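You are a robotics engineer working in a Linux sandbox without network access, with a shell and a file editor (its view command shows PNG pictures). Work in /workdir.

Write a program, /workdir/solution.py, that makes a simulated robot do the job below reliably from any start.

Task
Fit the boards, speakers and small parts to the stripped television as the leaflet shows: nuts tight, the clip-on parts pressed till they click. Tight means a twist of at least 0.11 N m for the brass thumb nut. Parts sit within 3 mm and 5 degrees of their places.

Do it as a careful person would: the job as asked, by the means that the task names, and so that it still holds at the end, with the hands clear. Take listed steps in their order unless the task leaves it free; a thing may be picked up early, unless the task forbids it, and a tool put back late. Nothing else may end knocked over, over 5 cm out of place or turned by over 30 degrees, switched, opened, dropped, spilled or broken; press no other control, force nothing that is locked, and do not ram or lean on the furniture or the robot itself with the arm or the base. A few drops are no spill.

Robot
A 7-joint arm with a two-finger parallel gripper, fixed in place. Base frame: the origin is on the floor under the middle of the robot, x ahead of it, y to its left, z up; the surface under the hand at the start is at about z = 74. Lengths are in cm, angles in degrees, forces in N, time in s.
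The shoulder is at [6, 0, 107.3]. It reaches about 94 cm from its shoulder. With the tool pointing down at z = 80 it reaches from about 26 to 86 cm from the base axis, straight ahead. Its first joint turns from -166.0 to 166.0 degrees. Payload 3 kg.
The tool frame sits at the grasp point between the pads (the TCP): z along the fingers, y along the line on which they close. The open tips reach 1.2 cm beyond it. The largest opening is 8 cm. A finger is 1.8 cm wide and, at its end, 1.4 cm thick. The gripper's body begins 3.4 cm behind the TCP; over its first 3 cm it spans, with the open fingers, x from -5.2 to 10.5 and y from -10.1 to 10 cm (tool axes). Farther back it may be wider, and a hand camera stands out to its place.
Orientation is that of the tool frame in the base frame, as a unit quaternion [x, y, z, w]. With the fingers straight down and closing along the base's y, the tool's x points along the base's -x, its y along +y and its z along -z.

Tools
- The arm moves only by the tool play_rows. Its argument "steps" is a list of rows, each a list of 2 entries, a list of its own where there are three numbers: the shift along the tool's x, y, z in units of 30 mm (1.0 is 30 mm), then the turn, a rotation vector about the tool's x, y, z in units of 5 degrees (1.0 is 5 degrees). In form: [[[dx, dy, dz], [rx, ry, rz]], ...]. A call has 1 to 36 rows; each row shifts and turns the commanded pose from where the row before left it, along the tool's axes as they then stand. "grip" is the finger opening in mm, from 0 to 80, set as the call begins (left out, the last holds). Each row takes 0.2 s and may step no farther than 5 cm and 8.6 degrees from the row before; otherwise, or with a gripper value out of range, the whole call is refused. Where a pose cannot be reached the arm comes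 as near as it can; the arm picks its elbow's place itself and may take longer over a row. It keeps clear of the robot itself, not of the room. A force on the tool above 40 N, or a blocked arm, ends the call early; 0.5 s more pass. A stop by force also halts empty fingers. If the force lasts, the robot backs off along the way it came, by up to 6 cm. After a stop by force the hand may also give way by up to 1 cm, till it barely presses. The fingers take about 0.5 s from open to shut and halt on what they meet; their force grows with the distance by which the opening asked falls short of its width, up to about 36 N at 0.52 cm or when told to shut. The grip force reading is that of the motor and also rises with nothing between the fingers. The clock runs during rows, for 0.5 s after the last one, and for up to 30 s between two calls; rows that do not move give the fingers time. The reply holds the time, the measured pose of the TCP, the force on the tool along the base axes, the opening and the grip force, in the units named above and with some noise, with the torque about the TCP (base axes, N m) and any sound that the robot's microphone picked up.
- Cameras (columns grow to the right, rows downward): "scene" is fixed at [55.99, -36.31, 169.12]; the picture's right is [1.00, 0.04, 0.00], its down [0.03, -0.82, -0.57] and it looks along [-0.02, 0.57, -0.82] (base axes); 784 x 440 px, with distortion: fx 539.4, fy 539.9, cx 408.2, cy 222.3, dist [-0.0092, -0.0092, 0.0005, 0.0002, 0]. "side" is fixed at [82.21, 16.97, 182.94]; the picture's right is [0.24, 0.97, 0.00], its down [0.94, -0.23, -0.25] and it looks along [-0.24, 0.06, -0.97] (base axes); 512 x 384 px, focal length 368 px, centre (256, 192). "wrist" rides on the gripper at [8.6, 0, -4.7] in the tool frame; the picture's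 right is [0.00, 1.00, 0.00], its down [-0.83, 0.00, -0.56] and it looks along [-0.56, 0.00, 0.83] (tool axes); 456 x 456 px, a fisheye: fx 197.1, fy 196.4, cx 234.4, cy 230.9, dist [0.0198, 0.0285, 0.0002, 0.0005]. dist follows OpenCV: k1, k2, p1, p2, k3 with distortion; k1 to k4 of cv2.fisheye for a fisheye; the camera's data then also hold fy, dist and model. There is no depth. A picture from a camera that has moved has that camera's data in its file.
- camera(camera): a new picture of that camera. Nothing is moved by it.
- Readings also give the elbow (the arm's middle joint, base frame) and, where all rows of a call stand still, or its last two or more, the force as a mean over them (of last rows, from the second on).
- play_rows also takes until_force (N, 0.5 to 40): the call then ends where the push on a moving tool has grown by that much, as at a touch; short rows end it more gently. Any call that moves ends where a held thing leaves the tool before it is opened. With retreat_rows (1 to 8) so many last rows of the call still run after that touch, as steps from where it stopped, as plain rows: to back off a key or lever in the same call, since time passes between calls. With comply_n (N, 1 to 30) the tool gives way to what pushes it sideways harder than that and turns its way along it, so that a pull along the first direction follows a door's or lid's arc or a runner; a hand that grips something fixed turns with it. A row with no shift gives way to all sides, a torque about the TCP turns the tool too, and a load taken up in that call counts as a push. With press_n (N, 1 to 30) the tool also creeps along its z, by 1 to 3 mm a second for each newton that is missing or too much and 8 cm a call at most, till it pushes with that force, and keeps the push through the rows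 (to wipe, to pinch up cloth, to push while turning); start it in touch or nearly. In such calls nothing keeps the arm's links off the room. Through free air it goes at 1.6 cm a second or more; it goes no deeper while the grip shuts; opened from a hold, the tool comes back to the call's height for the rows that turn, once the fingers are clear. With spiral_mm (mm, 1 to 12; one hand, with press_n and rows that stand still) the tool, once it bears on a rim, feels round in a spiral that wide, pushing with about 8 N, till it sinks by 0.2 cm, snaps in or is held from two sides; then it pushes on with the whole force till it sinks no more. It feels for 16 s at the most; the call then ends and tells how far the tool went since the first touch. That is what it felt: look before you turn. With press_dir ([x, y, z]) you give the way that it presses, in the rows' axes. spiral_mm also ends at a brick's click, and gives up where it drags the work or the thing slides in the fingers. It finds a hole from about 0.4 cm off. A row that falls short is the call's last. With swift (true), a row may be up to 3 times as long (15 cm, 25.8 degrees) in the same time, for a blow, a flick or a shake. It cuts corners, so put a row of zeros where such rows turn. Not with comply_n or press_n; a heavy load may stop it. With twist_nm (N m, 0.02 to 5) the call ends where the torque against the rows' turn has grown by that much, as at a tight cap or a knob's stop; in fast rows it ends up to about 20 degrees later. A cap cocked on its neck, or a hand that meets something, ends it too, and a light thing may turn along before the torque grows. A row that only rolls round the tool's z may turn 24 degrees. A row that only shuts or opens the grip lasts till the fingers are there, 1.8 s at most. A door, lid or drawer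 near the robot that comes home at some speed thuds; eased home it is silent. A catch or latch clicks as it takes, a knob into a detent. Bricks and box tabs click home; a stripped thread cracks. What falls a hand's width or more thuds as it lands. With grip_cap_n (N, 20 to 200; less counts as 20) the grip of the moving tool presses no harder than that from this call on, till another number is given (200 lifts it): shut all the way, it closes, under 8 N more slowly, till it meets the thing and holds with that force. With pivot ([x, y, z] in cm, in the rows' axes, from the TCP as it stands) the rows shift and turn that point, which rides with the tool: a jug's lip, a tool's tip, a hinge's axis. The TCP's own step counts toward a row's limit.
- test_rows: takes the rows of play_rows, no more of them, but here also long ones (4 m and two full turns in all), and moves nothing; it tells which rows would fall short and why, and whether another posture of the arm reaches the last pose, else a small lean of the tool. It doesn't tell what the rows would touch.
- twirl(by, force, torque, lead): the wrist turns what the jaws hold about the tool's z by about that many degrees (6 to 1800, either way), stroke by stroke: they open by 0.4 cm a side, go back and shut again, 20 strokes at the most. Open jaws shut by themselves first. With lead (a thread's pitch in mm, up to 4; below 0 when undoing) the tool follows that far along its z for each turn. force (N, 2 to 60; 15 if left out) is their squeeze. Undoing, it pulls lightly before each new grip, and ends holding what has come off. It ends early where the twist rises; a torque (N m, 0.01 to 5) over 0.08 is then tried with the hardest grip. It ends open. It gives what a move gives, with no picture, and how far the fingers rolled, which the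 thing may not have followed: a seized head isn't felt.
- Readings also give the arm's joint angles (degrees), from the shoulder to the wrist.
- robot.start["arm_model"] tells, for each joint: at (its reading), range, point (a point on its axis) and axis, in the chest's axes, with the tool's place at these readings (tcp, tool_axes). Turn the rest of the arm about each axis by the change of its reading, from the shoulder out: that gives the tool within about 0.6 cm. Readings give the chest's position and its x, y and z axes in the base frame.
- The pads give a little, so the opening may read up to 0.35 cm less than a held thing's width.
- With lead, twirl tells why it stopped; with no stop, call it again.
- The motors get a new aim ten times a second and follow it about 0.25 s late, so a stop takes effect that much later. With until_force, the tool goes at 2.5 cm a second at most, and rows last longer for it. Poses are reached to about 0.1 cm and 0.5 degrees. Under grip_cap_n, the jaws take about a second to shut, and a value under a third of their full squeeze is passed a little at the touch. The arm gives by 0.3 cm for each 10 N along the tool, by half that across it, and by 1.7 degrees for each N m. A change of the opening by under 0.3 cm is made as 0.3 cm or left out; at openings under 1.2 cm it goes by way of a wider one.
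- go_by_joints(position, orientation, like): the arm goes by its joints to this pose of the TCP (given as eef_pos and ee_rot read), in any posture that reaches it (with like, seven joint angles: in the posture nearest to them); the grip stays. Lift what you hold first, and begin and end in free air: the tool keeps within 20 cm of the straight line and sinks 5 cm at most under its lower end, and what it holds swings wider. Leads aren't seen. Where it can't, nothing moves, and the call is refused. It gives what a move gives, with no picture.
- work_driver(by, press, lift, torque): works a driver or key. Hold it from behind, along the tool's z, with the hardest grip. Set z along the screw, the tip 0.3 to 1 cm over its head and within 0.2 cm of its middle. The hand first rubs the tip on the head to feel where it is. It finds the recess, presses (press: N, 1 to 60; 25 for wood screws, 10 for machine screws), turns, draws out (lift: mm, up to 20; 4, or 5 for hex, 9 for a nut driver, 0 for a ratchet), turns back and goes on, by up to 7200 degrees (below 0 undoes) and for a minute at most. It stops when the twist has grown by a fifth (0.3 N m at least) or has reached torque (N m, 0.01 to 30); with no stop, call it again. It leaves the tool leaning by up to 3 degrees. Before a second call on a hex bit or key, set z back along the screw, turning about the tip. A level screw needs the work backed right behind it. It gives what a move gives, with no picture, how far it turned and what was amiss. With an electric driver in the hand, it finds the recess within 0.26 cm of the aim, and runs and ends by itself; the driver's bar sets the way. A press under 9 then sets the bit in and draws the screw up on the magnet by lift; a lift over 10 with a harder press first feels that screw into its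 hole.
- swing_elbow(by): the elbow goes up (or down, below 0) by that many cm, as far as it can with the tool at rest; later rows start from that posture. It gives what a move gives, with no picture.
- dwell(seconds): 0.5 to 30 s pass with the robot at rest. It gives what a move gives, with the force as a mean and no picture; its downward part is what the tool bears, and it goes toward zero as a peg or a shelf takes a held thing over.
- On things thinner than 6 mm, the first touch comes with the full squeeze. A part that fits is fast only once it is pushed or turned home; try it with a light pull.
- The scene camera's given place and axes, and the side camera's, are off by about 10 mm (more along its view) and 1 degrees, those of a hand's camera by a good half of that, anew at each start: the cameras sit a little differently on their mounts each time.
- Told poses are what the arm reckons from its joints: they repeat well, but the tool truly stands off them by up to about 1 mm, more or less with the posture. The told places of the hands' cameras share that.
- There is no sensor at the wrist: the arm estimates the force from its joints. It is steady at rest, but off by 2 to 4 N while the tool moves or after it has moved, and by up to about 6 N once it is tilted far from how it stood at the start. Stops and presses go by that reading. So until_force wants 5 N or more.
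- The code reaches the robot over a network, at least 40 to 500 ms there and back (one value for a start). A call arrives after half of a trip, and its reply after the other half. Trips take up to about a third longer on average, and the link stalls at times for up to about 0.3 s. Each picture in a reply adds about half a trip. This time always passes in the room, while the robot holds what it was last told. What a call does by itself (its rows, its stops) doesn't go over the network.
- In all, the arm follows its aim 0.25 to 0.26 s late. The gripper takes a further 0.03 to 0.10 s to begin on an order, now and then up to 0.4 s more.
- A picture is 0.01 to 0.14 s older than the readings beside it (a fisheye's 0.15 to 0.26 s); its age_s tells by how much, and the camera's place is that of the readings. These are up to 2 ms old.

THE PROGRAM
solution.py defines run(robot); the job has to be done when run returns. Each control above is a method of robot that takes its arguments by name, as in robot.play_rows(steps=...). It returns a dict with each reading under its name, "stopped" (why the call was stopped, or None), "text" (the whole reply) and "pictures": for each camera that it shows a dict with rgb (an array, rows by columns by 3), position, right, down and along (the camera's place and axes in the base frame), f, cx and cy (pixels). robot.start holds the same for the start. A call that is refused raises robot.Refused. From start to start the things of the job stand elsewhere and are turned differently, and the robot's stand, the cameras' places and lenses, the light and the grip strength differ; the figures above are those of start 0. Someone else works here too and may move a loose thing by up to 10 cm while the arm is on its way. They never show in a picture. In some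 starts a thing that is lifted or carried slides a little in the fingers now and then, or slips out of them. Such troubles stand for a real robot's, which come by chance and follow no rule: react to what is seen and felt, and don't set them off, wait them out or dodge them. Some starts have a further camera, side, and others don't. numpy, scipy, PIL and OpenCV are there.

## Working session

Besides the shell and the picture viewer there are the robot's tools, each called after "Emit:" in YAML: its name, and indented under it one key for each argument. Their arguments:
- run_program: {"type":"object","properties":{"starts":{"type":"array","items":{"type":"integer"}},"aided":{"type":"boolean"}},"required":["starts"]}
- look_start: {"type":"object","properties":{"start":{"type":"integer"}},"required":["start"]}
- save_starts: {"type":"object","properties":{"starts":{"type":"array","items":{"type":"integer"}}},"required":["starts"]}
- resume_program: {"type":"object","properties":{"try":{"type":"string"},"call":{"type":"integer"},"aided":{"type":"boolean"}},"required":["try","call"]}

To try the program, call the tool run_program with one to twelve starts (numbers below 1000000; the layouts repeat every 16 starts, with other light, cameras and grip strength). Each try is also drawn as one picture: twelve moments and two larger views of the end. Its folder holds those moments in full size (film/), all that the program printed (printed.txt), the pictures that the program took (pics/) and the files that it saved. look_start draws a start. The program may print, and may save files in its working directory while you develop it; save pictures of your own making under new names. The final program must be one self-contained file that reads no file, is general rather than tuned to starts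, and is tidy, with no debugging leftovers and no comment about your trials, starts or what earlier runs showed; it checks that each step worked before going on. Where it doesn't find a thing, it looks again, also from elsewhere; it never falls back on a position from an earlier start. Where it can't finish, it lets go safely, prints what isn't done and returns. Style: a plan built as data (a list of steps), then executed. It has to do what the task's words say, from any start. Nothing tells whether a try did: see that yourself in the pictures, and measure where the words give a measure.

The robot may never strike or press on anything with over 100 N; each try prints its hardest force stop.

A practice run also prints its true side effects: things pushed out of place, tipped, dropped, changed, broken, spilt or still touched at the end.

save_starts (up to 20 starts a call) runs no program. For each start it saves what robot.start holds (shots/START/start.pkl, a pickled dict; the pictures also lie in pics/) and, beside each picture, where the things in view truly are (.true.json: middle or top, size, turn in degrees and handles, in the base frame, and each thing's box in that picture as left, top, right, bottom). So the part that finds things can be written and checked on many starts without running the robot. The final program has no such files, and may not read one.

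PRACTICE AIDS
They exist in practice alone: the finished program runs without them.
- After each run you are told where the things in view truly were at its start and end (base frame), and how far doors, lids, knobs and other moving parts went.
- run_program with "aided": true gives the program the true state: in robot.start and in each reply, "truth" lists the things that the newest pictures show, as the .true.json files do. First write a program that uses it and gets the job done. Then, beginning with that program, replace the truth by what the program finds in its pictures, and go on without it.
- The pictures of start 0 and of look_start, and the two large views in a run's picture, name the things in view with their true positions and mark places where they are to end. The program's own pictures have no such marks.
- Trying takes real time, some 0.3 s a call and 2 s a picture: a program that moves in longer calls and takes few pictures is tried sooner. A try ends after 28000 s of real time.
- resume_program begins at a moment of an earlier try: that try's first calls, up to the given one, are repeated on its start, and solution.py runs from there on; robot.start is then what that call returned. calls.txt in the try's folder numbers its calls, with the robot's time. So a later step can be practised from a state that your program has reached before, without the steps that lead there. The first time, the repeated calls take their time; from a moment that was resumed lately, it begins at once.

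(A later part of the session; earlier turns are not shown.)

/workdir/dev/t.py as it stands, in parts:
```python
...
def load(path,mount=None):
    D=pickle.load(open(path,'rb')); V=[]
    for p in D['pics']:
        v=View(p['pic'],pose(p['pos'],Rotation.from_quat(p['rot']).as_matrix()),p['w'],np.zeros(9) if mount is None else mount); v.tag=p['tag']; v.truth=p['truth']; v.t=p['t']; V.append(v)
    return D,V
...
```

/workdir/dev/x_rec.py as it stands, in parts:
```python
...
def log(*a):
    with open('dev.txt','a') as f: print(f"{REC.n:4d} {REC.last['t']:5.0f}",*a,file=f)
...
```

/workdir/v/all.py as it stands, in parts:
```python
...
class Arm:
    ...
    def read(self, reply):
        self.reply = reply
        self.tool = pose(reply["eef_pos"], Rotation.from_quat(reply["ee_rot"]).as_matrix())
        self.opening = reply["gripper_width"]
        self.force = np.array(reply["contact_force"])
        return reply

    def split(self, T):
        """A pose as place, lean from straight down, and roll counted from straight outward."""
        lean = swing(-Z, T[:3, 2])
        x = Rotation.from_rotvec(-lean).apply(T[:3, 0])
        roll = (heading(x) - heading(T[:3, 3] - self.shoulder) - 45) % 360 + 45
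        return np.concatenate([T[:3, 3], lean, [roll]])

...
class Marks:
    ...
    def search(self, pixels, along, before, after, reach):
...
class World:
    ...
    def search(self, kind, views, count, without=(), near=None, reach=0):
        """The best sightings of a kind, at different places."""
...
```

```bash
cd /workdir; cut -c1-330 runs/014_start1/dev.txt | sed -e 's/  */ /g' | head -150
```

```text
 35 58 == 0 nylon spacer 97
 41 96 identify nylon spacer 1.39/0.62/0.39 t1/0 e[-0.1 -0. 0.1]
 43 101 pick axY o2.4 G[-0.7 0. 1.4] sl0 tilt1 c0.25 share 0.52 moved [0.01 0. 0.01]
 46 106 shut 1.03 for 1.2 [-2.4 -2.8 0.6] 38.8
 49 111 hover held 0.40 [-0.04 0.05 -0.15 -0.1 -2.2 -0.2 ] tv 0.55 [-0.02 0.05 0.01] t2/1 e[-0.1 0. 0.1]
 51 118 down [ 0.01 -0.01 -0.03] F[-0. -3. 2.] w1.03 stopped in row 23: the force on the tool changed by as much as was asked; the commanded pose now lies on the row's line, as far along as the tool got {"joints allow a turn about the tool's z of": [200.0, -200.0], 'stopped in row 23': "the force on the tool changed by as mu
 57 128 check 0.33 [ 0.02 -0.08 0.07] [0.1 0.6] t1/0 e[-0. -0. 0.1]
 57 128 == 1 nylon spacer 167
 63 140 identify nylon spacer 1.04/0.55/0.36 t0/0 e[-0.1 0. 0.1]
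 65 148 pick axY o2.4 G[-0.4 0. 1.4] sl0 tilt0 c0.27 share 0.64 moved [-0.02 -0.01 -0.01]
 68 153 shut 1.06 for 1.2 [-0.8 0.4 0.4] 39.2
 71 158 hover held 0.34 [-0. 0.01 0.03 -0.1 0.1 -0. ] tv 0.56 [0.01 0.03 0.03] t0/1 e[-0.1 -0.1 0.1]
 73 165 down [-0.01 -0.01 0.01] F[-2. -0. 2.] w1.06 stopped in row 23: the force on the tool changed by as much as was asked; the commanded pose now lies on the row's line, as far along as the tool got {"joints allow a turn about the tool's z of": [170.0, -230.0], 'stopped in row 23': "the force on the tool changed by as mu
 79 175 check 0.40 [-0. 0.07 0.05] [0.09 0.81] t1/0 e[-0.1 -0.1 0.1]
 79 175 == 2 nylon spacer 217
 85 186 identify nylon spacer 1.08/0.57/0.44 t1/0 e[-0.1 0. 0.1]
 87 190 pick axY o2.4 G[-0. 0. 1.4] sl0 tilt1 c0.53 share 0.61 moved [ 0.02 -0.01 0.01]
 90 195 shut 1.08 for 1.2 [-0.4 -1.3 2.1] 39.3
 93 201 hover held 0.39 [-0.02 0.02 -0.07 -0.1 1.1 0. ] tv 0.57 [-0. 0.02 0.01] t1/1 e[ 0. -0. 0.1]
 95 204 down [0.1 0.07 1.92] F[-2. -3. 3.] w1.08 stopped in row 6: the force on the tool changed by as much as was asked; the commanded pose now lies on the row's line, as far along as the tool got {"joints allow a turn about the tool's z of": [160.0, -250.0], 'stopped in row 6': "the force on the tool changed by as much as
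 101 213 check 0.07 [-0.16 0.18 2. ] [2.01 1.49] t1/0 e[0.1 0.2 2. ]
 101 213 == 3 nylon spacer 258
 107 226 identify nylon spacer 1.24/0.54/0.46 t1/0 e[-0.1 0. 0.1]
 109 232 pick axY o2.4 G[0.3 0. 1.4] sl0 tilt1 c0.05 share 0.66 moved [-0.03 0.01 -0.02]
 112 237 shut 1.08 for 1.2 [-2. -2.3 0.6] 39.4
 115 243 hover held 0.12 [ 0.02 0. 0.06 -0. -0.3 0. ] tv 0.63 [ 0.01 -0.01 0.05] t0/1 e[-0.2 -0.1 -0.1]
 117 247 down [-0.05 0.01 1.66] F[-3. 0. 3.] w1.08 stopped in row 9: the force on the tool changed by as much as was asked; the commanded pose now lies on the row's line, as far along as the tool got {"joints allow a turn about the tool's z of": [170.0, -230.0], 'stopped in row 9': "the force on the tool changed by as much
 123 257 check 0.08 [ 0.07 -0.15 1.65] [1.65 4.29] t4/0 e[-0.2 -0.1 1.7]
 123 257 == 4 main board 306
 129 267 identify main board 1.18/0.47/0.50 t11/11 e[-0.1 0. 0. ]
 131 273 pick axY o2.5 G[-0.4 -3. 1.7] sl0 tilt11 c0.18 share 0.46 moved [ 0.05 -0.01 -0.01]
 134 278 shut 1.24 for 1.26 [ 0.2 -2.1 -0.2] 39.2
 137 285 hover held 0.55 [-0.1 0.04 -0.16 -0.4 -0.1 0. ] tv 0.61 [ 0.01 0.02 -0. ] t1/1 e[-0.1 0. 0.1]
 139 292 down [ 0.04 -0.01 0.02] F[-5. -2. -1.] w1.24 stopped in row 24: the force on the tool changed by as much as was asked; the commanded pose now lies on the row's line, as far along as the tool got {"joints allow a turn about the tool's z of": [260.0, -150.0], 'stopped in row 24': "the force on the tool changed by as mu
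 140 294 press 8 {} [ 0.08 -0.03 0.01] F[-7. -3. 6.] w1.24 {'mean force': [-7.49, -2.44, 6.76], "joints allow a turn about the tool's z of": [260.0, -150.0]}
 146 304 check 0.55 [ 0.05 0.07 -0.01] [0.08 0.38] t0/0 e[-0.1 -0.1 -0. ]
 146 304 == 5 thumb nut 379
 152 317 identify thumb nut 0.65/0.41/0.17 t1/0 e[-0.1 0. 0.1]
 154 320 pick axY o2.8 G[-0. 0. 1.6] sl0 tilt1 c0.18 share 0.42 moved [-0. -0.03 -0.01]
 156 324 blocked 0.4064565488976965 [-1. -0.2 2. ]
 163 338 identify thumb nut 0.84/0.45/0.24 t1/0 e[-0.1 0. 0.1]
 165 343 pick axY o2.8 G[-0. 0. 1.6] sl0 tilt1 c0.02 share 0.44 moved [-0.02 -0.01 -0.01]
 168 348 shut 1.5 for 1.62 [-4.2 -1.4 0.3] 39.6
 171 354 hover held 0.44 [-0.01 0.03 -0. -0.1 0.1 0. ] tv 0.48 [0.01 0.02 0.01] t0/1 e[-0. 0. 0.]
 173 358 down [-0. 0.1 0.48] F[-3. 1. -0.] w1.4 stopped in row 6: the force on the tool changed by as much as was asked; the commanded pose now lies on the row's line, as far along as the tool got {"joints allow a turn about the tool's z of": [150.0, -250.0], 'stopped in row 6': "the force on the tool changed by as much 
 174 426 twirl [-0.02 0.09 0.62] t: 426.0
eef_pos: [65.62, -0.93, 79.99]
ee_rot: [0.91, 0.415, -0.005, -0.001]
contact_force: [-3.8, -0.3, -0.6]
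mean force: [-3.73, -0.18, -0.38]
moment: [0.03, -0.33, 0.08]
gripper_width: 2.42
finger_force: 0.0
joint angles: [22.8, 35.8, -23.2, 115.0, 23.9, 34.3, 114.3]
elbow: [30.0, 6.5, 128.51]
chest position: [-0.01, 0.01, 107.31]
chest axes: [[1.0, 0.0, 0.0], [0.0, 1.0, 0.0], [0.0, 0.0, 1.0]]
fingers rolled: 1210.0
strokes: 8
 175 493 twirl [-0.01 0.16 0.75] t: 493.0
eef_pos: [65.63, -0.86, 80.12]
ee_rot: [0.912, 0.411, 0.0, -0.002]
contact_force: [-1.8, -1.3, 1.3]
mean force: [-1.94, -1.12, 1.1]
moment: [0.24, -0.09, 0.07]
gripper_width: 2.42
finger_force: 0.1
joint angles: [24.0, 35.9, -24.4, 115.2, 25.9, 34.3, 113.4]
elbow: [29.89, 6.89, 128.5]
chest position: [-0.01, 0.01, 107.31]
chest axes: [[1.0, 0.0, 0.0], [0.0, 1.0, 0.0], [0.0, 0.0, 1.0]]
fingers rolled: 1080.0
strokes: 7
 176 512 twirl [0.02 0.18 0.76] t: 512.3
eef_pos: [65.66, -0.84, 80.13]
ee_rot: [-0.199, 0.98, 0.003, -0.002]
contact_force: [-1.2, -0.7, -0.1]
mean force: [-1.41, -0.77, 0.08]
moment: [0.06, -0.06, -0.04]
gripper_width: 2.42
finger_force: 0.0
joint angles: [-5.8, 32.9, 4.8, 116.0, -4.5, 31.7, -20.9]
elbow: [30.0, -1.69, 129.4]
chest position: [-0.01, 0.01, 107.31]
chest axes: [[1.0, 0.0, 0.0], [0.0, 1.0, 0.0], [0.0, 0.0, 1.0]]
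fingers rolled: 12.0
strokes: 2
stopped: the twist at the wrist rose to the torque asked for
 182 522 check 0.17 [-0.23 0.03 0.8 ] [0.82 1.5 ] t1/0 e[ 0.1 -0. 0.9]
 182 522 == 6 thumb nut 721
 188 534 identify thumb nut 0.82/0.39/0.25 t1/0 e[-0.1 -0. 0.1]
 190 538 pick axY o2.8 G[0.1 0. 1.8] sl0 tilt1 c0.11 share 0.39 moved [ 0.01 -0.05 0. ]
 193 543 shut 1.4 for 1.62 [-0.2 -2.3 1.2] 38.5
 196 550 hover held 0.41 [-0.01 -0. -0.03 0.1 -0.1 -0. ] tv 0.57 [-0.1 0.15 0.03] t0/1 e[-0. -0.1 0.1]
 198 553 down [ 0.01 -0.03 0.41] F[-2. -1. 0.] w1.4 stopped in row 7: the force on the tool changed by as much as was asked; the commanded pose now lies on the row's line, as far along as the tool got {"joints allow a turn about the tool's z of": [160.0, -230.0], 'stopped in row 7': "the force on the tool changed by as much 
 199 612 twirl [-0.04 -0.03 0.35] t: 611.6
eef_pos: [65.57, -12.89, 79.93]
ee_rot: [0.943, 0.333, 0.002, -0.006]
contact_force: [-0.2, -2.2, 0.6]
mean force: [-0.13, -2.16, 0.46]
moment: [0.27, 0.09, -0.03]
gripper_width: 2.44
finger_force: 0.1
joint angles: [15.7, 39.1, -28.3, 111.6, 31.0, 37.1, 108.5]
elbow: [31.72, 3.2, 127.29]
chest position: [-0.01, 0.01, 107.31]
chest axes: [[1.0, 0.0, 0.0], [0.0, 1.0, 0.0], [0.0, 0.0, 1.0]]
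fingers rolled: 1040.0
strokes: 7
 200 678 twirl [-0.02 -0.03 0.32] t: 678.5
eef_pos: [65.59, -12.89, 79.9]
ee_rot: [0.942, 0.335, 0.003, -0.007]
contact_force: [-2.4, 0.7, 0.0]
mean force: [-2.29, 0.51, -0.05]
moment: [-0.06, -0.2, 0.09]
gripper_width: 2.42
finger_force: 0.0
joint angles: [14.9, 38.8, -27.4, 111.8, 30.4, 36.7, 108.6]
elbow: [31.59, 2.89, 127.3]
chest position: [-0.01, 0.01, 107.31]
chest axes: [[1.0, 0.0, 0.0], [0.0, 1.0, 0.0], [0.0, 0.0, 1.0]]
fingers rolled: 1080.0
strokes: 7
 201 725 twirl [-0.1 -0.07 0.35] t: 725.0
eef_pos: [65.51, -12.93, 79.93]
ee_rot: [-0.137, 0.991, 0.009, 0.007]
contact_force: [-2.9, 0.0, -0.1]
mean force: [-2.74, -0.05, -0.08]
moment: [0.01, -0.18, 0.03]
gripper_width: 2.37
finger_force: 0.1
joint angles: [-15.1, 34.3, 2.6, 113.7, -0.5, 31.7, -28.2]
elbow: [29.91, -6.0, 128.8]
chest position: [-0.01, 0.01, 107.31]
chest axes: [[1.0, 0.0, 0.0], [0.0, 1.0, 0.0], [0.0, 0.0, 1.0]]
fingers rolled: 379.0
strokes: 5
stopped: the twist at the wrist rose to the torque asked for
 207 734 check 0.43 [-0.15 -0.16 0.03] [0.22 0.58] t1/0 e[-0. 0. 0.1]
 207 734 == 7 thumb nut 1083
 213 747 identify thumb nut 0.92/0.42/0.29 t1/0 e[-0.1 -0. 0.1]
 215 751 pick axY o2.8 G[-0.4 0. 1.6] sl0 tilt1 c0.87 share 0.36 moved [-0.02 -0.04 -0. ]
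 218 756 shut 1.5 for 1.62 [-1.4 0.5 -0.1] 39.2
 221 761 hover held 0.41 [ 0. 0.02 -0.03 0.1 0.8 -0. ] tv 0.62 [-0.16 0.14 0.02] t1/1 e[0. 0. 0.]
 223 767 down [-0.03 0.02 0.37] F[-2. -0. 0.] w1.5 stopped in row 17: the force on the tool changed by as much as was asked; the commanded pose now lies on the row's line, as far along as the tool got {"joints allow a turn about the tool's z of": [160.0, -250.0], 'stopped in row 17': "the force on the tool changed by as muc
 224 826 twirl [ 0.43 -0.01 0.31] t: 826.5
eef_pos: [57.52, -0.89, 79.66]
ee_rot: [0.944, 0.33, 0.002, 0.006]
contact_force: [-1.6, -1.3, -0.3]
mean force: [-1.62, -1.39, -0.28]
```

View /workdir/runs/014_start1/film.png

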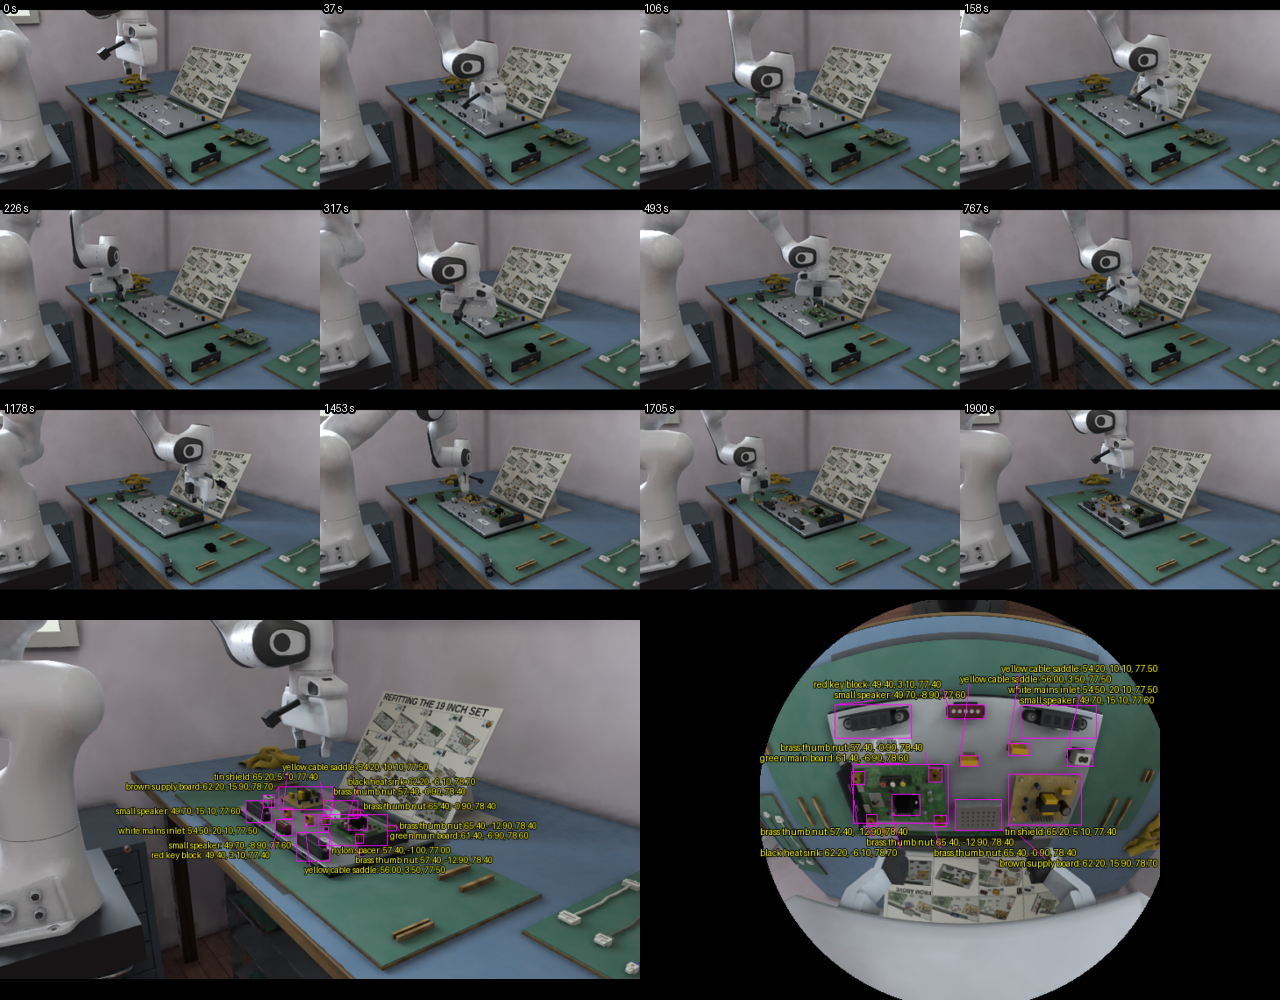

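```bash
cd /workdir; cat > dev/lg.py <<'EOF'
"lg.py run [from step [to step]] : compact dev log"
import sys,re,glob
for d in sorted(glob.glob('/workdir/runs/'+sys.argv[1])):
    s=open(d+'/dev.txt').read()
    s=re.sub(r'\n(eef_pos|ee_rot|contact_force|mean force|moment|gripper_width|finger_force|joint angles|elbow|chest \w+):.*','',s)
    s=re.sub(r'\n(fingers rolled|strokes|stopped|sound\w*)',r' \1',s)
    s=re.sub(r'"joints allow[^\]]*\],? ?','',s); s=re.sub(r"'stopped in row \d+': (\"[^\"]*\"|'[^']*'),? ?",'',s); s=re.sub(r"'mean force': \[[^\]]*\],? ?",'',s)
    s=s.replace(": the force on the tool changed by as much as was asked; the commanded pose now lies on the row's line, as far along as the tool got",'').replace('stopped in row','stop').replace('{}','').replace('the twist at the wrist rose to the torque asked for','TORQUE')
    s=re.sub(r' +',' ',s).replace('[ ','[').replace(' ]',']').replace('-0. ','0 ').replace('0. ','0 ').replace(' 0.',' .').replace('-0.','-.').replace('[0.','[.')
    a=int(sys.argv[2]) if len(sys.argv)>2 else 0; b=int(sys.argv[3]) if len(sys.argv)>3 else 99; k=-1; pat=sys.argv[4] if len(sys.argv)>4 else ''
    print('#',d.split('/')[-1])
    for l in s.splitlines():
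        m=re.match(r' ?\d+ \d+ == (\d+)',l)
        if m: k=int(m[1])
        if a<=k<=b and (m or re.search(pat,l)): print(l.strip()[:300])
EOF
python dev/lg.py 014_start1 7
```

```text
# 014_start1
207 734 == 7 thumb nut 1083
213 747 identify thumb nut .92/0.42/0.29 t1/0 e[-.1 0 .1]
215 751 pick axY o2.8 G[-.4 0 1.6] sl0 tilt1 c0.87 share .36 moved [-.02 -.04 -.]
218 756 shut 1.5 for 1.62 [-1.4 .5 -.1] 39.2
221 761 hover held .41 [0 .02 -.03 .1 .8 -.] tv .62 [-.16 .14 .02] t1/1 e[0 0 .]
223 767 down [-.03 .02 .37] F[-2. 0 .] w1.5 stop 17
224 826 twirl [.43 -.01 .31] t: 826.5 fingers rolled: 1040.0 strokes: 7
225 894 twirl [.44 .02 .23] t: 894.5 fingers rolled: 1080.0 strokes: 7
226 926 twirl [.44 -.02 .23] t: 925.5 fingers rolled: 101.0 strokes: 4 stopped: TORQUE
232 935 check .21 [-.14 .2 .37] [.41 4.75] t5/0 e[.3 -.1 .5]
232 935 == 8 thumb nut 1414
238 945 identify thumb nut .85/0.43/0.27 t0/0 e[-.1 0 .1]
240 950 pick axY o2.8 G[0 0 1.8] sl0 tilt0 c0.07 share .39 moved [0 .01 -.]
243 956 shut 1.5 for 1.62 [-1.8 -1.2 1.] 39.5
246 961 hover held .38 [-.04 .02 -.07 -.1 -.1 -.] tv .60 [-.23 .13 .03] t0/0 e[0 -.1 .1]
248 966 down [.03 -.02 .41] F[-1. -1. -1.] w1.5 stop 15
249 1035 twirl [.14 .02 .42] t: 1034.7 fingers rolled: 1230.0 strokes: 8
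250 1116 twirl [.04 -.04 .31] t: 1115.9 fingers rolled: 968.0 strokes: 9 stopped: TORQUE
256 1126 check .36 [-.19 -.26 .02] [.3 2.5] t3/0 e[0 .1 .1]
256 1126 == 9 socket plate 1722
262 1137 identify socket plate 1.26/0.61/1.26 t0
264 1143 pick axX o1.6 G[0 -.2 3.3] sl0 tilt0 c-.11 share .72 moved [.01 -.01 -.02]
267 1149 shut .32 for .4 [-.9 -2. 1.2] 39.0
270 1154 hover held .84 [0 .02 -.01 .2 -.3 .1] tv .53 [-.25 .12 .02] t0
272 1160 down [-.04 -.03 .07] F[-3. -2. 2.] w0.32 stop 21
273 1162 press 10 [.01 -.04 .05] F[-4. -2. 9.] w0.32
274 1165 press 20 [.02 -.02 -.04] F[-7. 0 20.] w0.32 {'heard': 'snap'}
275 1168 press 30 [.04 -.02 -.05] F[-12. 1. 31.] w0.32
281 1178 check .50 [-.15 -.12 .03] [.18 1.03] t1
281 1178 == 10 heat sink 1799
287 1189 identify heat sink 1.25/0.60/0.43 t1/0 e[-.1 0 .1]
289 1193 pick axX o3.6 G[0 0 2.] sl0 tilt1 c0.08 share .65 moved [.05 -.04 -.]
292 1199 shut 2.28 for 2.4 [-1.5 -.8 .3] 38.7
295 1204 hover held .51 [0 .03 .11 0 1.2 -.3] tv .51 [-.2 .09 .04] t1/1 e[-.1 0 .1]
297 1208 down [-.04 -.05 .61] F[1. -2. .] w2.28 stop 7
298 1217 press 10 {'spiral_mm': 3} [-.1 .03 .17] F[-1. -2. 2.] w2.28 stop 10: it sank and bears again, or is held from two sides; the commanded pose is now the measured one {'the tool went since the first touch': [-.08, .09, -.44], }
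299 1220 press 20 [-.05 .07 .04] F[-9. -2. 20.] w2.28 {'heard': 'snap'}
300 1222 press 30 [-.03 .06 .03] F[-13. -2. 29.] w2.28
306 1232 check .60 [-.15 -.24 .04] [.28 1.16] t1/0 e[0 -.1 .1]
306 1232 == 11 mains inlet 1881
312 1244 identify mains inlet 1.44/0.68/0.14 t90/90 e[0 0 .]
314 1253 pick axX o3.6 G[0 1.1 1.8] sl57 tilt33 c1.33 share .40 moved [-.03 .05 .]
317 1258 shut 2.69 for 2.76 [-1.3 0 -.9] 38.8
320 1270 set down .2 [-2.3 .1 2.6]
328 1287 identify mains inlet 1.22/0.62/0.19 t0/0 e[-.1 0 .1]
330 1297 pick axY o2.9 G[.1 0 2.1] sl0 tilt0 c0.03 share .60 moved [-.02 -.01 .02]
333 1302 shut 1.73 for 1.74 [0 -1.1 .6] 39.3
336 1309 hover held .42 [-.06 .06 -.14 -.1 1.3 .1] tv .60 [-.18 .13 .01] t1/0 e[-.1 -.2 .1]
338 1312 down [0 -.03 .9] F[-2. -1. 2.] w1.73 stop 4
339 1316 press 10 {'spiral_mm': 3} [-.01 -.22 .25] F[-3. -2. 4.] w1.73 stop 10: it sank and bears again, or is held from two sides; the commanded pose is now the measured one {'the tool went since the first touch': [-.02, -.17, -.62], }
340 1318 press 20 [.07 -.18 .21] F[-8. -4. 20.] w1.73
341 1321 press 30 [.02 -.19 .13] F[-10 -4. 30.] w1.73 {'heard': 'snap'}
347 1330 check .46 [-.08 -.26 .07] [.26 1.76] t2/0 e[-.1 0 .1]
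347 1330 == 12 supply board 2005
353 1341 identify supply board 1.15/0.57/0.28 t9/9 e[-.1 0 .1]
355 1348 pick axY o3.9 G[0 0 2.9] sl0 tilt9 c0.13 share .54 moved [.01 0 .02]
358 1353 shut 2.76 for 2.66 [-1.5 .5 1.3] 39.2
361 1360 hover held .44 [-.12 .1 -.02 -.5 .1 .1] tv .50 [-.22 .13 -.03] t1/1 e[0 0 .1]
363 1364 down [.01 -.02 .25] F[-2. -2. .] w2.76 stop 12
364 1367 press 10 [.02 -.01 .24] F[-5. -2. 9.] w2.76
365 1370 press 20 [0 -.02 .15] F[-8. -4. 16.] w2.76 {'heard': 'snap'}
366 1372 press 30 [.02 -.02 .15] F[-13. -6. 29.] w2.76
372 1383 check .46 [-.14 -.17 .1] [.25 .19] t0/0 e[0 0 .]
372 1383 == 13 timing board 2076
378 1394 identify timing board 1.11/0.50/0.61 t1/0 e[-.1 0 .1]
380 1400 pick axY o2.1 G[0 .6 1.6] sl0 tilt1 c0.00 share .59 moved [.03 -.03 .03]
383 1405 shut .78 for .9 [-1.5 .2 1.1] 38.3
386 1412 hover held .69 [-.01 .05 0 -.9 -.3 .3] tv .40 [-.19 .13 .01] t1/1 e[0 0 .1]
388 1416 down [-.02 -.03 .01] F[-1. -1. 2.] w0.78 stop 11
389 1419 press 10 [0 -.03 -.] F[-5. -1. 10.] w0.78
390 1421 press 20 [.02 -.03 -.] F[-8. -2. 19.] w0.78
391 1424 press 30 [.08 .01 .03] F[-13. -2. 29.] w0.78
397 1434 check .69 [-.12 -.15 .03] [.19 .38] t0/0 e[-.1 0 .1]
397 1434 == 14 tin shield 2142
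403 1446 identify tin shield 1.32/0.50/1.32 t0/0 e[-.1 0 .1]
405 1449 pick axY o6.0 G[-.2 0 1.9] sl0 tilt0 c0.02 share .51 moved [.01 .05 -.03]
408 1455 shut 4.74 for 4.8 [-2.8 -2.2 .1] 39.2
411 1461 hover held .22 [.09 .02 0 -.5 1.8 -.7] tv .44 [-.16 .12 .01] t2/1 e[0 0 .3]
413 1467 down [.01 -.03 .56] F[-2. -3. 2.] w4.71 stop 17
414 1484 press 10 {'spiral_mm': 3} [-.12 -.09 .32] F[4. 13. 4.] w4.71 {'the tool went since the first touch': [-.18, .0, -.17]}
415 1490 press 20 {'spiral_mm': 3} [-.07 .01 .4] F[-2. -2. 3.] w4.71 stop 10: it sank and bears again, or is held from two sides; the commanded pose is now the measured one {'the tool went since the first touch': [.07, .09, .08], }
416 1495 press 30 {'spiral_mm': 3} [-.1 -.03 .19] F[-2. -1. 2.] w4.71 stop 10: it sank and bears again, or is held from two sides; the commanded pose is now the measured one {'the tool went since the first touch': [-.04, -.05, -.13], 'heard': 'snap', }
422 1504 check .48 [-.06 -.32 .07] [.32 .44] t0/0 e[-.1 -.1 .1]
422 1504 == 15 speaker 2271
428 1515 identify speaker 1.37/0.56/0.28 t1/0 e[-.1 0 .]
430 1522 pick axY o3.8 G[0 .1 1.6] sl0 tilt1 c-.07 share .58 moved [-.01 .03 -.02]
433 1527 shut 2.58 for 2.58 [-3.3 -2. 1.9] 39.3
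436 1532 hover held .59 [.01 .05 .03 -.4 .6 -.] tv .30 [-.11 .12 -.01] t1/0 e[-.1 0 -.]
438 1536 down [.08 -.05 1.9] F[-2. -2. -2.] w2.58 stop 5
439 1541 press 10 {'spiral_mm': 3} [-.11 .05 .14] F[-4. 0 5.] w2.55 stop 10: it sank and bears again, or is held from two sides; the commanded pose is now the measured one {'the tool went since the first touch': [-.22, .1, -1.78], }
440 1544 press 20 [-.08 .06 .12] F[-8. -2. 19.] w2.55
441 1546 press 30 [-.11 .03 .02] F[-12. -4. 31.] w2.58 {'heard': 'snap'}
447 1556 check .59 [-.1 -.27 .04] [.3 .19] t0/0 e[0 0 .1]
447 1556 == 16 speaker 2350
453 1568 identify speaker 1.34/0.59/0.28 t13/13 e[-.1 0 .]
455 1574 pick axY o3.8 G[0 .1 1.5] sl0 tilt13 c1.49 share .51 moved [0 -.01 -.01]
458 1580 shut 2.58 for 2.58 [-1.7 -.6 1.6] 38.8
461 1585 hover held .60 [-.06 .07 .02 -1.2 .2 .5] tv .45 [.1 .06 -.09] t1/1 e[-.1 0 .1]
463 1588 down [-.04 .06 2.04] F[-2. -3. -1.] w2.58 stop 4
464 1593 press 10 {'spiral_mm': 3} [-.36 .07 .28] F[-3. -2. 2.] w2.58 stop 10: it sank and bears again, or is held from two sides; the commanded pose is now the measured one {'the tool went since the first touch': [-.34, .01, -1.77], }
465 1600 press 20 {'spiral_mm': 3} [-.39 .05 .14] F[-1. -1. 1.] w2.58 stop 10: it sank and bears again, or is held from two sides; the commanded pose is now the measured one {'the tool went since the first touch': [-.03, -.03, -.11], 'heard': 'snap', }
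466 1602 press 30 [-.37 .05 .14] F[-10 2. 31.] w2.58
472 1612 check .62 [-.08 -.28 .04] [.32 1.47] t1/0 e[-.1 0 .1]
472 1612 == 17 cable saddle 2443
478 1626 identify cable saddle 1.12/0.55/0.51 t90
480 1631 pick axZ o3.1 G[0 .8 1.] sl90 tilt0 c4.06 share .68 moved [0 0 .]
483 1636 shut 1.82 for 1.9 [-3. -3.1 1.7] 39.0
487 1651 set down .0 [-2.5 -2.1 3.6]
495 1664 identify cable saddle 1.28/0.68/0.52 t91
498 1672 pick axX o3.0 G[0 -1.1 1.5] sl57 tilt34 c1.38 share .35 moved [0 .05 -.03]
501 1677 shut 2.14 for 2.18 [.2 .2 1.8] 39.1
505 1690 set down -.11 [-2.2 -.2 1.5]
513 1705 identify cable saddle 1.14/0.51/0.36 t1
515 1710 pick axX o3.4 G[0 0 1.8] sl0 tilt1 c0.17 share .50 moved [-.03 -.02 .]
518 1715 shut 2.14 for 2.18 [-1.9 -1.7 -.3] 39.1
521 1721 hover held .32 [-.04 .01 -.17 -.1 -1.2 .1] tv .61 [-.23 .02 .02] t1
523 1725 down [-.03 0 .11] F[-2. 0 2.] w2.14 stop 9
524 1727 press 10 [-.01 .01 .] F[-2. -1. 11.] w2.14
525 1730 press 20 [-.01 .01 .] F[-4. -2. 18.] w2.14
526 1732 press 30 [0 .01 -.01] F[-9. -2. 29.] w2.14
532 1743 check .34 [-.12 -.28 .11] [.35 3.38] t3
532 1743 == 18 cable saddle 2597
538 1755 identify cable saddle .96/0.40/0.41 t118
540 1763 pick axX o2.7 G[0 1.2 1.3] sl57 tilt62 c2.68 share .23 moved [-.02 .06 -.]
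543 1768 shut 2.14 for 2.18 [-5.4 .4 .6] 39.0
546 1778 set down .3 [-1.5 -.9 1.7]
554 1791 identify cable saddle 1.10/0.51/0.31 t1
556 1796 pick axX o3.0 G[0 -.4 1.8] sl0 tilt1 c0.38 share .60 moved [.02 -.04 .]
559 1801 shut 2.14 for 2.18 [-3.5 -1.6 .7] 39.5
562 1807 hover held .39 [-.03 .01 -.11 -.1 0 .] tv .17 [-.04 .07 .05] t0
564 1810 down [.04 .04 .43] F[-1. -1. 3.] w2.14 stop 7
565 1819 press 10 {'spiral_mm': 3} [-.27 -.08 .05] F[-1. -3. 1.] w2.14 stop 10: it sank and bears again, or is held from two sides; the commanded pose is now the measured one {'the tool went since the first touch': [-.33, -.11, -.38], }
566 1820 press 20 [-.25 -.08 .05] F[-2. -4. 2.] w2.14 stop 3: the force on the tool passed its limit at 40 N (the readings are from after the stop); the commanded pose is now the measured one {'stops so far': '1, the hardest at 40 N', }
567 1823 press 30 [-.19 -.05 -.02] F[-11. -2. 29.] w2.14 {'heard': 'snap', 'stops so far': '1, the hardest at 40 N'}
573 1834 check .41 [-.03 -.26 .14] [.32 1.7] t2
573 1834 == 19 key block 2718
579 1846 identify key block .89/0.49/0.22 t19
581 1853 pick axY o2.7 G[-.1 0 2.1] sl0 tilt19 c1.43 share .63 moved [-.03 .02 -.01]
584 1858 shut 1.52 for 1.52 [-2.7 -2.2 1.6] 38.8
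587 1866 hover held .24 [.03 .07 .09 -.1 2.2 -.] tv .24 [-.01 .06 -.03] t2
589 1869 down [.03 .03 1.02] F[-2. -2. .] w1.52 stop 3 {'stops so far': '1, the hardest at 40 N', }
590 1882 press 10 {'spiral_mm': 3} [-.25 .14 .09] F[0 -1. 1.] w1.52 stop 10: it sank and bears again, or is held from two sides; the commanded pose is now the measured one {'the tool went since the first touch': [-.3, .11, -.93], 'heard': 'snap', 'stops so far': '1, the hardest at 40 N', }
591 1885 press 20 [-.24 .14 .09] F[-6. -2. 19.] w1.52 {'stops so far': '1, the hardest at 40 N'}
592 1887 press 30 [-.23 .15 .08] F[-8. -2. 28.] w1.52 {'stops so far': '1, the hardest at 40 N'}
598 1897 check .61 [-.04 -.27 .14] [.31 .67] t0
```

```bash
cd /workdir; sed -i "s/    s=re.sub(r' +',' ',s)/    s=s.replace(': it sank and bears again, or is held from two sides; the commanded pose is now the measured one',' SANK').replace(\"'the tool went since the first touch':\",'went').replace(\"{'spiral_mm': 3}\",'sp'); s=re.sub(r\"'stops so far': '[^']*',? ?\",'',s).replace('{}','')\n    s=re.sub(r' +',' ',s)/" dev/lg.py; python dev/lg.py 014_start3 0 99 'hover|down|twirl|press|check|FAIL|block|Err'
```

```text
# 014_start3
35 58 == 0 nylon spacer 98
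59 128 hover held .18 [-.04 .01 -.12 -.1 -2.7 -.1] tv .54 [-.01 .01 .] t3/2 e[.1 .2 -.1]
61 135 down [.08 .06 -.05] F[-1. 1. 2.] w1.06 stop 22
67 144 check .30 [.01 -.09 -.01] [.09 .8] t1/0 e[-.1 0 .]
67 144 == 1 nylon spacer 183
81 174 hover held .40 [-.03 .02 -.08 -.1 .9 .] tv .47 [-.03 .06 .01] t1/0 e[-.1 .1 .]
83 181 down [-.03 .04 -.02] F[-1. 0 2.] w1.08 stop 23
89 191 check .29 [-.08 .02 .] [.06 2.27] t2/0 e[-.1 .1 .]
89 191 == 2 nylon spacer 229
103 219 hover held .18 [-.03 .02 -.1 -.1 -1.5 -.] tv .57 [-.01 0 .01] t2/2 e[.1 .1 -.]
105 222 down [.02 .09 1.84] F[0 0 2.] w1.08 stop 6
111 231 check .07 [0 .04 1.83] [1.83 1.87] t2/90 e[1. .4 1.9]
111 231 == 3 nylon spacer 277
125 257 hover held .29 [-.01 .05 -.01 -.1 1. .1] tv .58 [0 -.02 .04] t1/0 e[-.1 -.1 .1]
127 263 down [-.04 -.08 .04] F[-1. 1. 2.] w1.06 stop 22
133 273 check .38 [-.05 -.01 .01] [.05 1.03] t1/0 e[-.1 .1 .]
133 273 == 4 main board 327
149 304 hover held .28 [-.09 .05 .02 .3 0 .1] tv .58 [-.04 .05 .02] t0/0 e[0 -.1 .]
151 309 down [-.04 .01 .74] F[0 1. 3.] w2.54 stop 18
152 314 press 8 sp [.13 -.19 .] F[1. 0 3.] w2.54 stop 10 SANK {went [.14, -.21, -.74], }
158 323 check .56 [-.04 -.02 -.05] [.07 .3] t0/0 e[-.1 0 -.1]
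158 323 == 5 thumb nut 401
172 352 hover held .39 [-.03 .06 -.06 0 .7 .] tv .46 [.02 .02 -.] t1/0 e[-.1 0 .]
174 355 down [0 -.05 .42] F[0 -1. 2.] w1.49 stop 7
175 419 twirl [.01 -.03 .31] t: 419.1 fingers rolled: 1030.0 strokes: 7
176 482 twirl [0 .01 .28] t: 482.3 fingers rolled: 900.0 strokes: 6
177 523 twirl [-.01 -.03 .3] t: 523.0 fingers rolled: 274.0 strokes: 4 stopped: TORQUE
183 532 check .21 [.04 .02 .25] [.26 3.44] t3/0 e[0 .1 .3]
183 532 == 6 thumb nut 775
197 560 hover held .42 [-.05 .06 -.1 -.1 -.9 -.] tv .60 [-.04 -.03 .01] t1/1 e[-.1 .1 -.]
199 563 down [0 -.1 .41] F[1. 0 3.] w1.42 stop 7
200 622 twirl [.06 -.02 .1] t: 622.0 fingers rolled: 1040.0 strokes: 7
201 681 twirl [.04 -.12 .01] t: 680.9 fingers rolled: 900.0 strokes: 6
202 710 twirl [.04 -.17 -.02] t: 710.1 fingers rolled: .0 strokes: 0 stopped: the grip shut on nothing
208 719 check .05 [.1 -.25 .01] [.3 2.33] t2/0 e[.5 1.7 -.]
208 719 == 7 thumb nut 1162
222 748 hover held .36 [-.03 .07 -.04 -.1 1.1 .] tv .18 [.05 -.19 -.13] t1/0 e[-.1 0 .]
224 754 down [.04 .04 .15] F[-1. 2. 2.] w1.42 stop 18
225 781 twirl [-.37 -.65 .38] t: 781.4 fingers rolled: 119.0 strokes: 3 stopped: the grip shut on nothing
231 791 check .11 [.41 -.69 .15] [.83 1.69] t2/90 e[.5 -2.3 1.5]
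231 791 == 8 thumb nut 1280
245 819 hover held .33 [-.02 .07 -.06 -.2 0 -.] tv .18 [0 .01 -.21] t0/1 e[-.1 .1 .]
247 822 down [-.02 -.04 .77] F[-1. 0 1.] w1.51 stop 4
248 862 twirl [-2.52 .5 .95] t: 862.4 fingers rolled: 150.0 strokes: 2 stopped: the grip shut on nothing
254 871 check .11 [-2.14 -1.35 .61] [2.61 2.95] t3/0 e[.6 3.6 .1]
254 871 == 9 socket plate 1423
268 900 hover held .80 [-.05 .11 -.05 0 -.3 -.1] tv .18 [-.06 -.06 -.07] t1
270 906 down [.03 -.01 .36] F[0 0 2.] w0.36 stop 20
271 923 press 10 sp [.49 .51 -.01] F[-2. 2. 7.] w0.36 {went [.43, .52, -.36]}
272 926 press 20 [.59 .46 -.01] F[-6. 0 18.] w0.36
273 928 press 30 [.61 .47 -.02] F[-9. -2. 31.] w0.36
279 939 check .42 [.12 .65 .21] [.7 1.28] t1
279 939 == 10 heat sink 1575
293 967 hover held .51 [.03 .09 -.02 -.7 -6.3 -.1] tv .13 [.02 -.02 -.08] t6/1 e[-.1 .1 .1]
295 971 down [-.05 .04 .03] F[-1. 0 2.] w2.28 stop 12
296 974 press 10 [-.02 .05 .02] F[-3. -2. 10.] w2.28
297 976 press 20 [.1 .06 -.09] F[-4. -4. 20.] w2.28
298 979 press 30 [.19 .18 -.24] F[-4. -3. 30.] w2.3
304 988 check .15 [.03 .23 -.53] [.59 4.52] t5/35 e[-.6 -.3 .4]
304 988 == 11 mains inlet 1643
318 1024 set down -.11 [.1 -1.2 4.9]
334 1059 hover held .42 [-.02 .03 -.08 .1 .9 .] tv .05 [-.05 -.06 .07] t1/1 e[-.1 0 .1]
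336 1062 down [-.01 -.02 .81] F[-2. 1. 2.] w1.73 stop 6
337 1079 press 10 sp [.31 -.15 .76] F[0 3. 7.] w1.73 {went [.31, -.17, -.05]}
338 1096 press 20 sp [.56 -.41 .74] F[1. 3. 8.] w1.73 {went [.25, -.25, -.01]}
339 1112 press 30 sp [.81 -.62 .73] F[1. 4. 9.] w1.73 {went [.26, -.21, -.02]}
345 1123 check .34 [.98 -.01 .82] [1.27 1.47] t1/0 e[-.1 .1 .]
345 1123 == 12 supply board 1883
359 1150 hover held .43 [.08 .03 -.31 .2 0 -.4] tv .04 [-.04 -.03 .09] t0/0 e[-.1 .1 -.]
361 1153 down [-.06 .04 .7] F[-1. 0 2.] w2.76 stop 6
362 1170 press 10 sp [.07 -.11 .37] F[-1. 3. 6.] w2.76 {went [.12, -.12, -.3]}
363 1187 press 20 sp [.16 -.31 .23] F[0 -3. 11.] w2.76 {went [.11, -.21, -.14]}
364 1190 press 30 [.19 -.26 .01] F[-3. -7. 27.] w2.76
370 1200 check .18 [.22 .21 .12] [.33 3.84] t2/9 e[-.2 0 .]
370 1200 == 13 timing board 2050
384 1228 hover held .67 [-.07 .03 .01 .2 -1. .1] tv .04 [.03 -.08 .08] t1/0 e[-.1 0 .]
386 1232 down [.04 .04 .2] F[0 0 2.] w0.77 stop 10
387 1234 press 10 [.08 .06 .15] F[-2. -1. 11.] w0.77
388 1237 press 20 [.15 .15 .11] F[-2. -2. 20.] w0.79
389 1239 press 30 [.33 .28 -.1] F[-1. 0 29.] w0.84
395 1249 check .64 [.12 .05 .17] [.24 9.64] t10/10 e[-.1 .1 .]
395 1249 == 14 tin shield 2117
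409 1279 hover held .51 [-.07 .02 -.1 -.2 .1 -.] tv .05 [-.07 -.07 .1] t0/0 e[-.1 .1 .1]
411 1284 down [.01 -.02 .56] F[0 0 3.] w4.75 stop 16
412 1301 press 10 sp [.94 .33 .34] F[-3. 1. 7.] w4.75 {went [.91, .33, -.17]}
413 1307 press 20 sp [.15 .14 .35] F[2. -2. 9.] w4.75 {went [-.79, -.19, .02]}
414 1314 press 30 sp [.33 -.18 .35] F[2. 2. 3.] w4.75 stop 10 SANK {went [.15, -.32, -.02], }
420 1323 check .50 [.24 0 .46] [.52 4.59] t5/4 e[-.1 .1 .1]
420 1323 == 15 speaker 2265
432 1349 FAIL Trouble('the speaker did not come up')
434 1351 == 16 speaker 2292
448 1385 hover held .60 [.02 -.06 .11 .3 .4 -.] tv .11 [.06 -.03 .09] t1/1 e[-.1 .1 -.1]
450 1388 down [.01 .04 1.71] F[-1. 0 2.] w2.57 stop 6
451 1396 press 10 sp [-.33 -.44 .68] F[-1. 0 3.] w2.57 stop 10 SANK {went [-.35, -.45, -.98], }
452 1413 press 20 sp [-.7 -.65 .45] F[-1. 4. 9.] w2.57 {went [-.36, -.21, -.2]}
453 1430 press 30 sp [-1.23 -.79 .46] F[-1. 2. 7.] w2.57 {went [-.55, -.16, .0]}
459 1440 check .50 [-.27 -1.26 .] [1.29 5.07] t0/0 e[-.1 0 .]
459 1440 == 17 cable saddle 2583
469 1468 blocked .3254102951417957 [-.7 1.2 2.7]
484 1504 set down -.09 [-.8 1.3 1.9]
501 1547 set down -.14 [-1. .1 2.2]
517 1576 hover held .36 [-.03 .04 -.06 -.5 .2 .2] tv .06 [-.14 -.07 .29] t1
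519 1581 down [.17 .09 -.32] F[0 0 2.] w2.16
520 1583 press 10 [.18 .12 -.43] F[0 -1. 9.] w2.16
521 1586 press 20 [.19 .15 -.43] F[-3. -4. 20.] w2.16
522 1588 press 30 [.21 .17 -.44] F[-6. -6. 30.] w2.16
528 1599 check .37 [-.05 -.04 -.04] [.09 1.44] t1
528 1599 == 18 cable saddle 2760
542 1633 set down .14 [-.2 .8 3.6]
558 1661 hover held .41 [-.07 .03 -.08 -.2 .2 -.1] tv .06 [0 -.05 .02] t1
560 1664 down [-.06 .02 .97] F[0 -1. 4.] w2.14 stop 3
561 1681 press 10 sp [-.1 .03 .94] F[0 -1. 10.] w2.14 {went [-.06, -.01, -.02]}
562 1698 press 20 sp [-.11 .06 .94] F[-1. -2. 10.] w2.16 {went [.0, .02, .01]}
563 1714 press 30 sp [-.09 -.04 .91] F[-5. -1. 9.] w2.14 {went [.02, -.11, -.03]}
569 1725 check .11 [.01 -.2 .9] [.91 5.14] t4
569 1725 == 19 key block 3075
575 1737 identify key block 1.37/0.70/0.24 t0
583 1755 hover held .39 [.01 -.07 -.01 .2 -2.2 -.2] tv .12 [.04 .08 -.06] t2
585 1759 down [.02 -.04 -.07] F[-1. 0 2.] w1.51 stop 11
586 1762 press 10 [.04 -.04 -.08] F[-3. 0 11.] w1.51
587 1764 press 20 [.04 -.02 -.11] F[-4. -1. 20.] w1.51
588 1767 press 30 [.06 .01 -.12] F[-6. -2. 30.] w1.54
594 1777 check .59 [.27 -.01 .08] [.28 .48] t0
```

```bash
cd /workdir; python - <<'EOF'
import pickle,re
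for s in (1,3,5):
    D=pickle.load(open(f'runs/014_start{s}/log.pkl','rb'))
    print(s,[(n,re.search(r'heard: (.*)',t)[1]) for n,name,kw,k,t in D['replies'] if 'heard' in t])
EOF
python dev/lg.py 014_start5 0 8 'hover|down|twirl|press|check|FAIL|block|Err'; python dev/lg.py 014_start5 9 99 'FAIL|block|Err|40 N'; python dev/lg.py 014_start3 15 15; cat runs/014_start1/printed.txt | tail -5
```

```text
1 [(274, 'snap'), (299, 'snap'), (341, 'snap'), (365, 'snap'), (416, 'snap'), (441, 'snap'), (465, 'snap'), (567, 'snap'), (568, 'pop'), (590, 'snap')]
3 []
5 []
# 014_start5
35 62 == 0 nylon spacer 100
49 119 hover held .26 [.01 -.07 .03 .1 .8 -.1] tv .48 [.06 -.02 -.01] t1/0 e[.1 -.1 -.]
51 126 down [.04 .04 .02] F[1. 1. 2.] w1.05 stop 22
57 135 check .31 [0 0 .03] [.03 .68] t1/0 e[0 0 .]
57 135 == 1 nylon spacer 168
71 166 hover held .15 [-.02 .01 -.06 0 0 .] tv .42 [-.03 -.04 .] t0/2 e[.1 0 -.2]
73 172 down [.04 .07 -.13] F[2. 3. 6.] w1.05
79 184 check .34 [.05 -.08 .02] [.09 .96] t1/0 e[0 -.1 .]
79 184 == 2 nylon spacer 226
94 224 set down -.2 [2. -.2 1.8]
110 256 hover held .14 [.01 0 .03 0 0 .] tv .55 [-.08 -.05 -.06] t0/180 e[.1 0 -.1]
112 260 down [-.08 .03 1.82] F[0 0 1.] w1.05 stop 8
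118 270 check .06 [-.11 -.16 1.81] [1.82 2.87] t3/90 e[2. .4 1.8]
118 270 == 3 nylon spacer 321
132 301 hover held .28 [.02 -.01 .03 .1 .5 .] tv .56 [-.02 -.02 .03] t0/0 e[0 0 -.]
134 307 down [-.05 .04 -.03] F[2. 1. 2.] w1.07 stop 23
140 318 check .32 [.05 -.08 .05] [.12 .76] t1/0 e[0 -.1 .1]
140 318 == 4 main board 379
154 345 hover held .54 [-.02 .07 0 -.6 -.2 .2] tv .57 [-.02 0 .] t0/0 e[0 0 -.1]
156 352 down [.02 -.06 .] F[1. 0 2.] w1.23 stop 22
157 354 press 8 [.03 -.05 -.02] F[-2. -2. 8.] w1.23
163 364 check .57 [.08 .02 -.03] [.08 .37] t0/0 e[0 0 -.1]
163 364 == 5 thumb nut 444
177 392 hover held .14 [.01 .01 .03 0 -.1 -.] tv .40 [-.05 -.12 -.04] t0/1 e[0 0 -.4]
179 396 down [-.03 -.04 .31] F[1. 0 2.] w1.43 stop 8
180 456 twirl [-.05 -.08 -.23] t: 455.8 fingers rolled: 299.0 strokes: 3 stopped: the grip shut on nothing
186 466 check .08 [.01 -.34 -.27] [.45 1.41] t1/0 e[-2.9 1.3 -.6]
186 466 == 6 thumb nut 603
200 494 hover held .40 [-.03 -.02 -.04 .1 .1 -.1] tv .07 [.01 .02 -.04] t0/1 e[0 0 .]
202 499 down [-.02 .04 .13] F[1. 0 3.] w1.5 stop 11
203 553 twirl [-.08 -.79 1.11] t: 553.2 fingers rolled: 420.0 strokes: 5 stopped: the grip shut on nothing
209 563 check .12 [.58 -.68 1.08] [1.38 3.84] t4/0 e[-.7 -.7 1.]
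209 563 == 7 thumb nut 788
223 591 hover held .38 [-.04 .06 -.03 0 .1 .] tv .07 [.05 -.05 .03] t0/2 e[0 -.1 .]
225 598 down [.01 0 -.45] F[2. 0 1.] w1.51
226 663 twirl [.46 .05 -.37] t: 662.8 fingers rolled: 1130.0 strokes: 7
227 710 twirl [.46 -.02 -.08] t: 710.2 fingers rolled: 491.0 strokes: 4 stopped: the grip shut on nothing
233 720 check .08 [.29 .46 .03] [.55 2.38] t2/4 e[-.2 .3 1.3]
233 720 == 8 thumb nut 1030
247 751 hover held .14 [0 0 -.04 .1 .3 .] tv .11 [-.03 .01 .04] t1/0 e[-.1 -.1 .4]
249 756 down [-.02 .03 -.26] F[1. 0 1.] w1.38
250 851 twirl [-1.66 .56 -1.57] t: 851.1 fingers rolled: 690.0 strokes: 5 stopped: the grip shut on nothing
256 862 check .06 [-1.55 -.77 -1.4] [2.22 .61] t1/0 e[-3. -1.8 -.]
# 014_start5
256 862 == 9 socket plate 1253
311 1007 == 10 heat sink 1528
312 1010 FAIL Trouble('the arm did not get where it was sent (stop 7: the force on the tool passed its limit at 40 N (the readings are from after the stop); the commanded pose is now the measured one)')
313 1010 == 11 mains inlet 1535
355 1111 == 12 supply board 1637
361 1122 FAIL Trouble('there is no way to take the supply board')
362 1125 == 13 timing board 1651
375 1150 FAIL Trouble('the arm did not get where it was sent (stop 3: the held thing left the tool; the commanded pose is now the measured one)')
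377 1152 == 14 tin shield 1674
402 1233 == 15 speaker 1854
414 1258 FAIL Trouble('the speaker did not come up')
416 1260 == 16 speaker 1881
428 1288 FAIL Trouble('the speaker did not come up')
430 1291 == 17 cable saddle 1913
504 1462 == 18 cable saddle 2120
507 1470 FAIL Trouble('the arm did not get where it was sent (stop 18: the force on the tool passed its limit at 40 N (the readings are from after the stop); the commanded pose is now the measured one)')
508 1471 == 19 key block 2132
514 1484 identify key block 1.20/0.53/0.16 t1
# 014_start3
420 1323 == 15 speaker 2265
426 1333 identify speaker 1.27/0.52/0.27 t1/0 e[-.1 .1 .]
428 1342 pick axY o3.8 G[0 .1 1.6] sl0 tilt1 c-.08 share .61 moved [-.02 0 -.04]
431 1347 shut 2.57 for 2.58 [-1. .1 1.8] 32.9
432 1349 FAIL Trouble('the speaker did not come up')
{'camera': [177, 195.94651246070862], 'play_rows': [411, 1374.5725111961365], 'twirl': [11, 1136.2216966152191], 'swing_elbow': [1, 0.9270322322845459]} 2822
```

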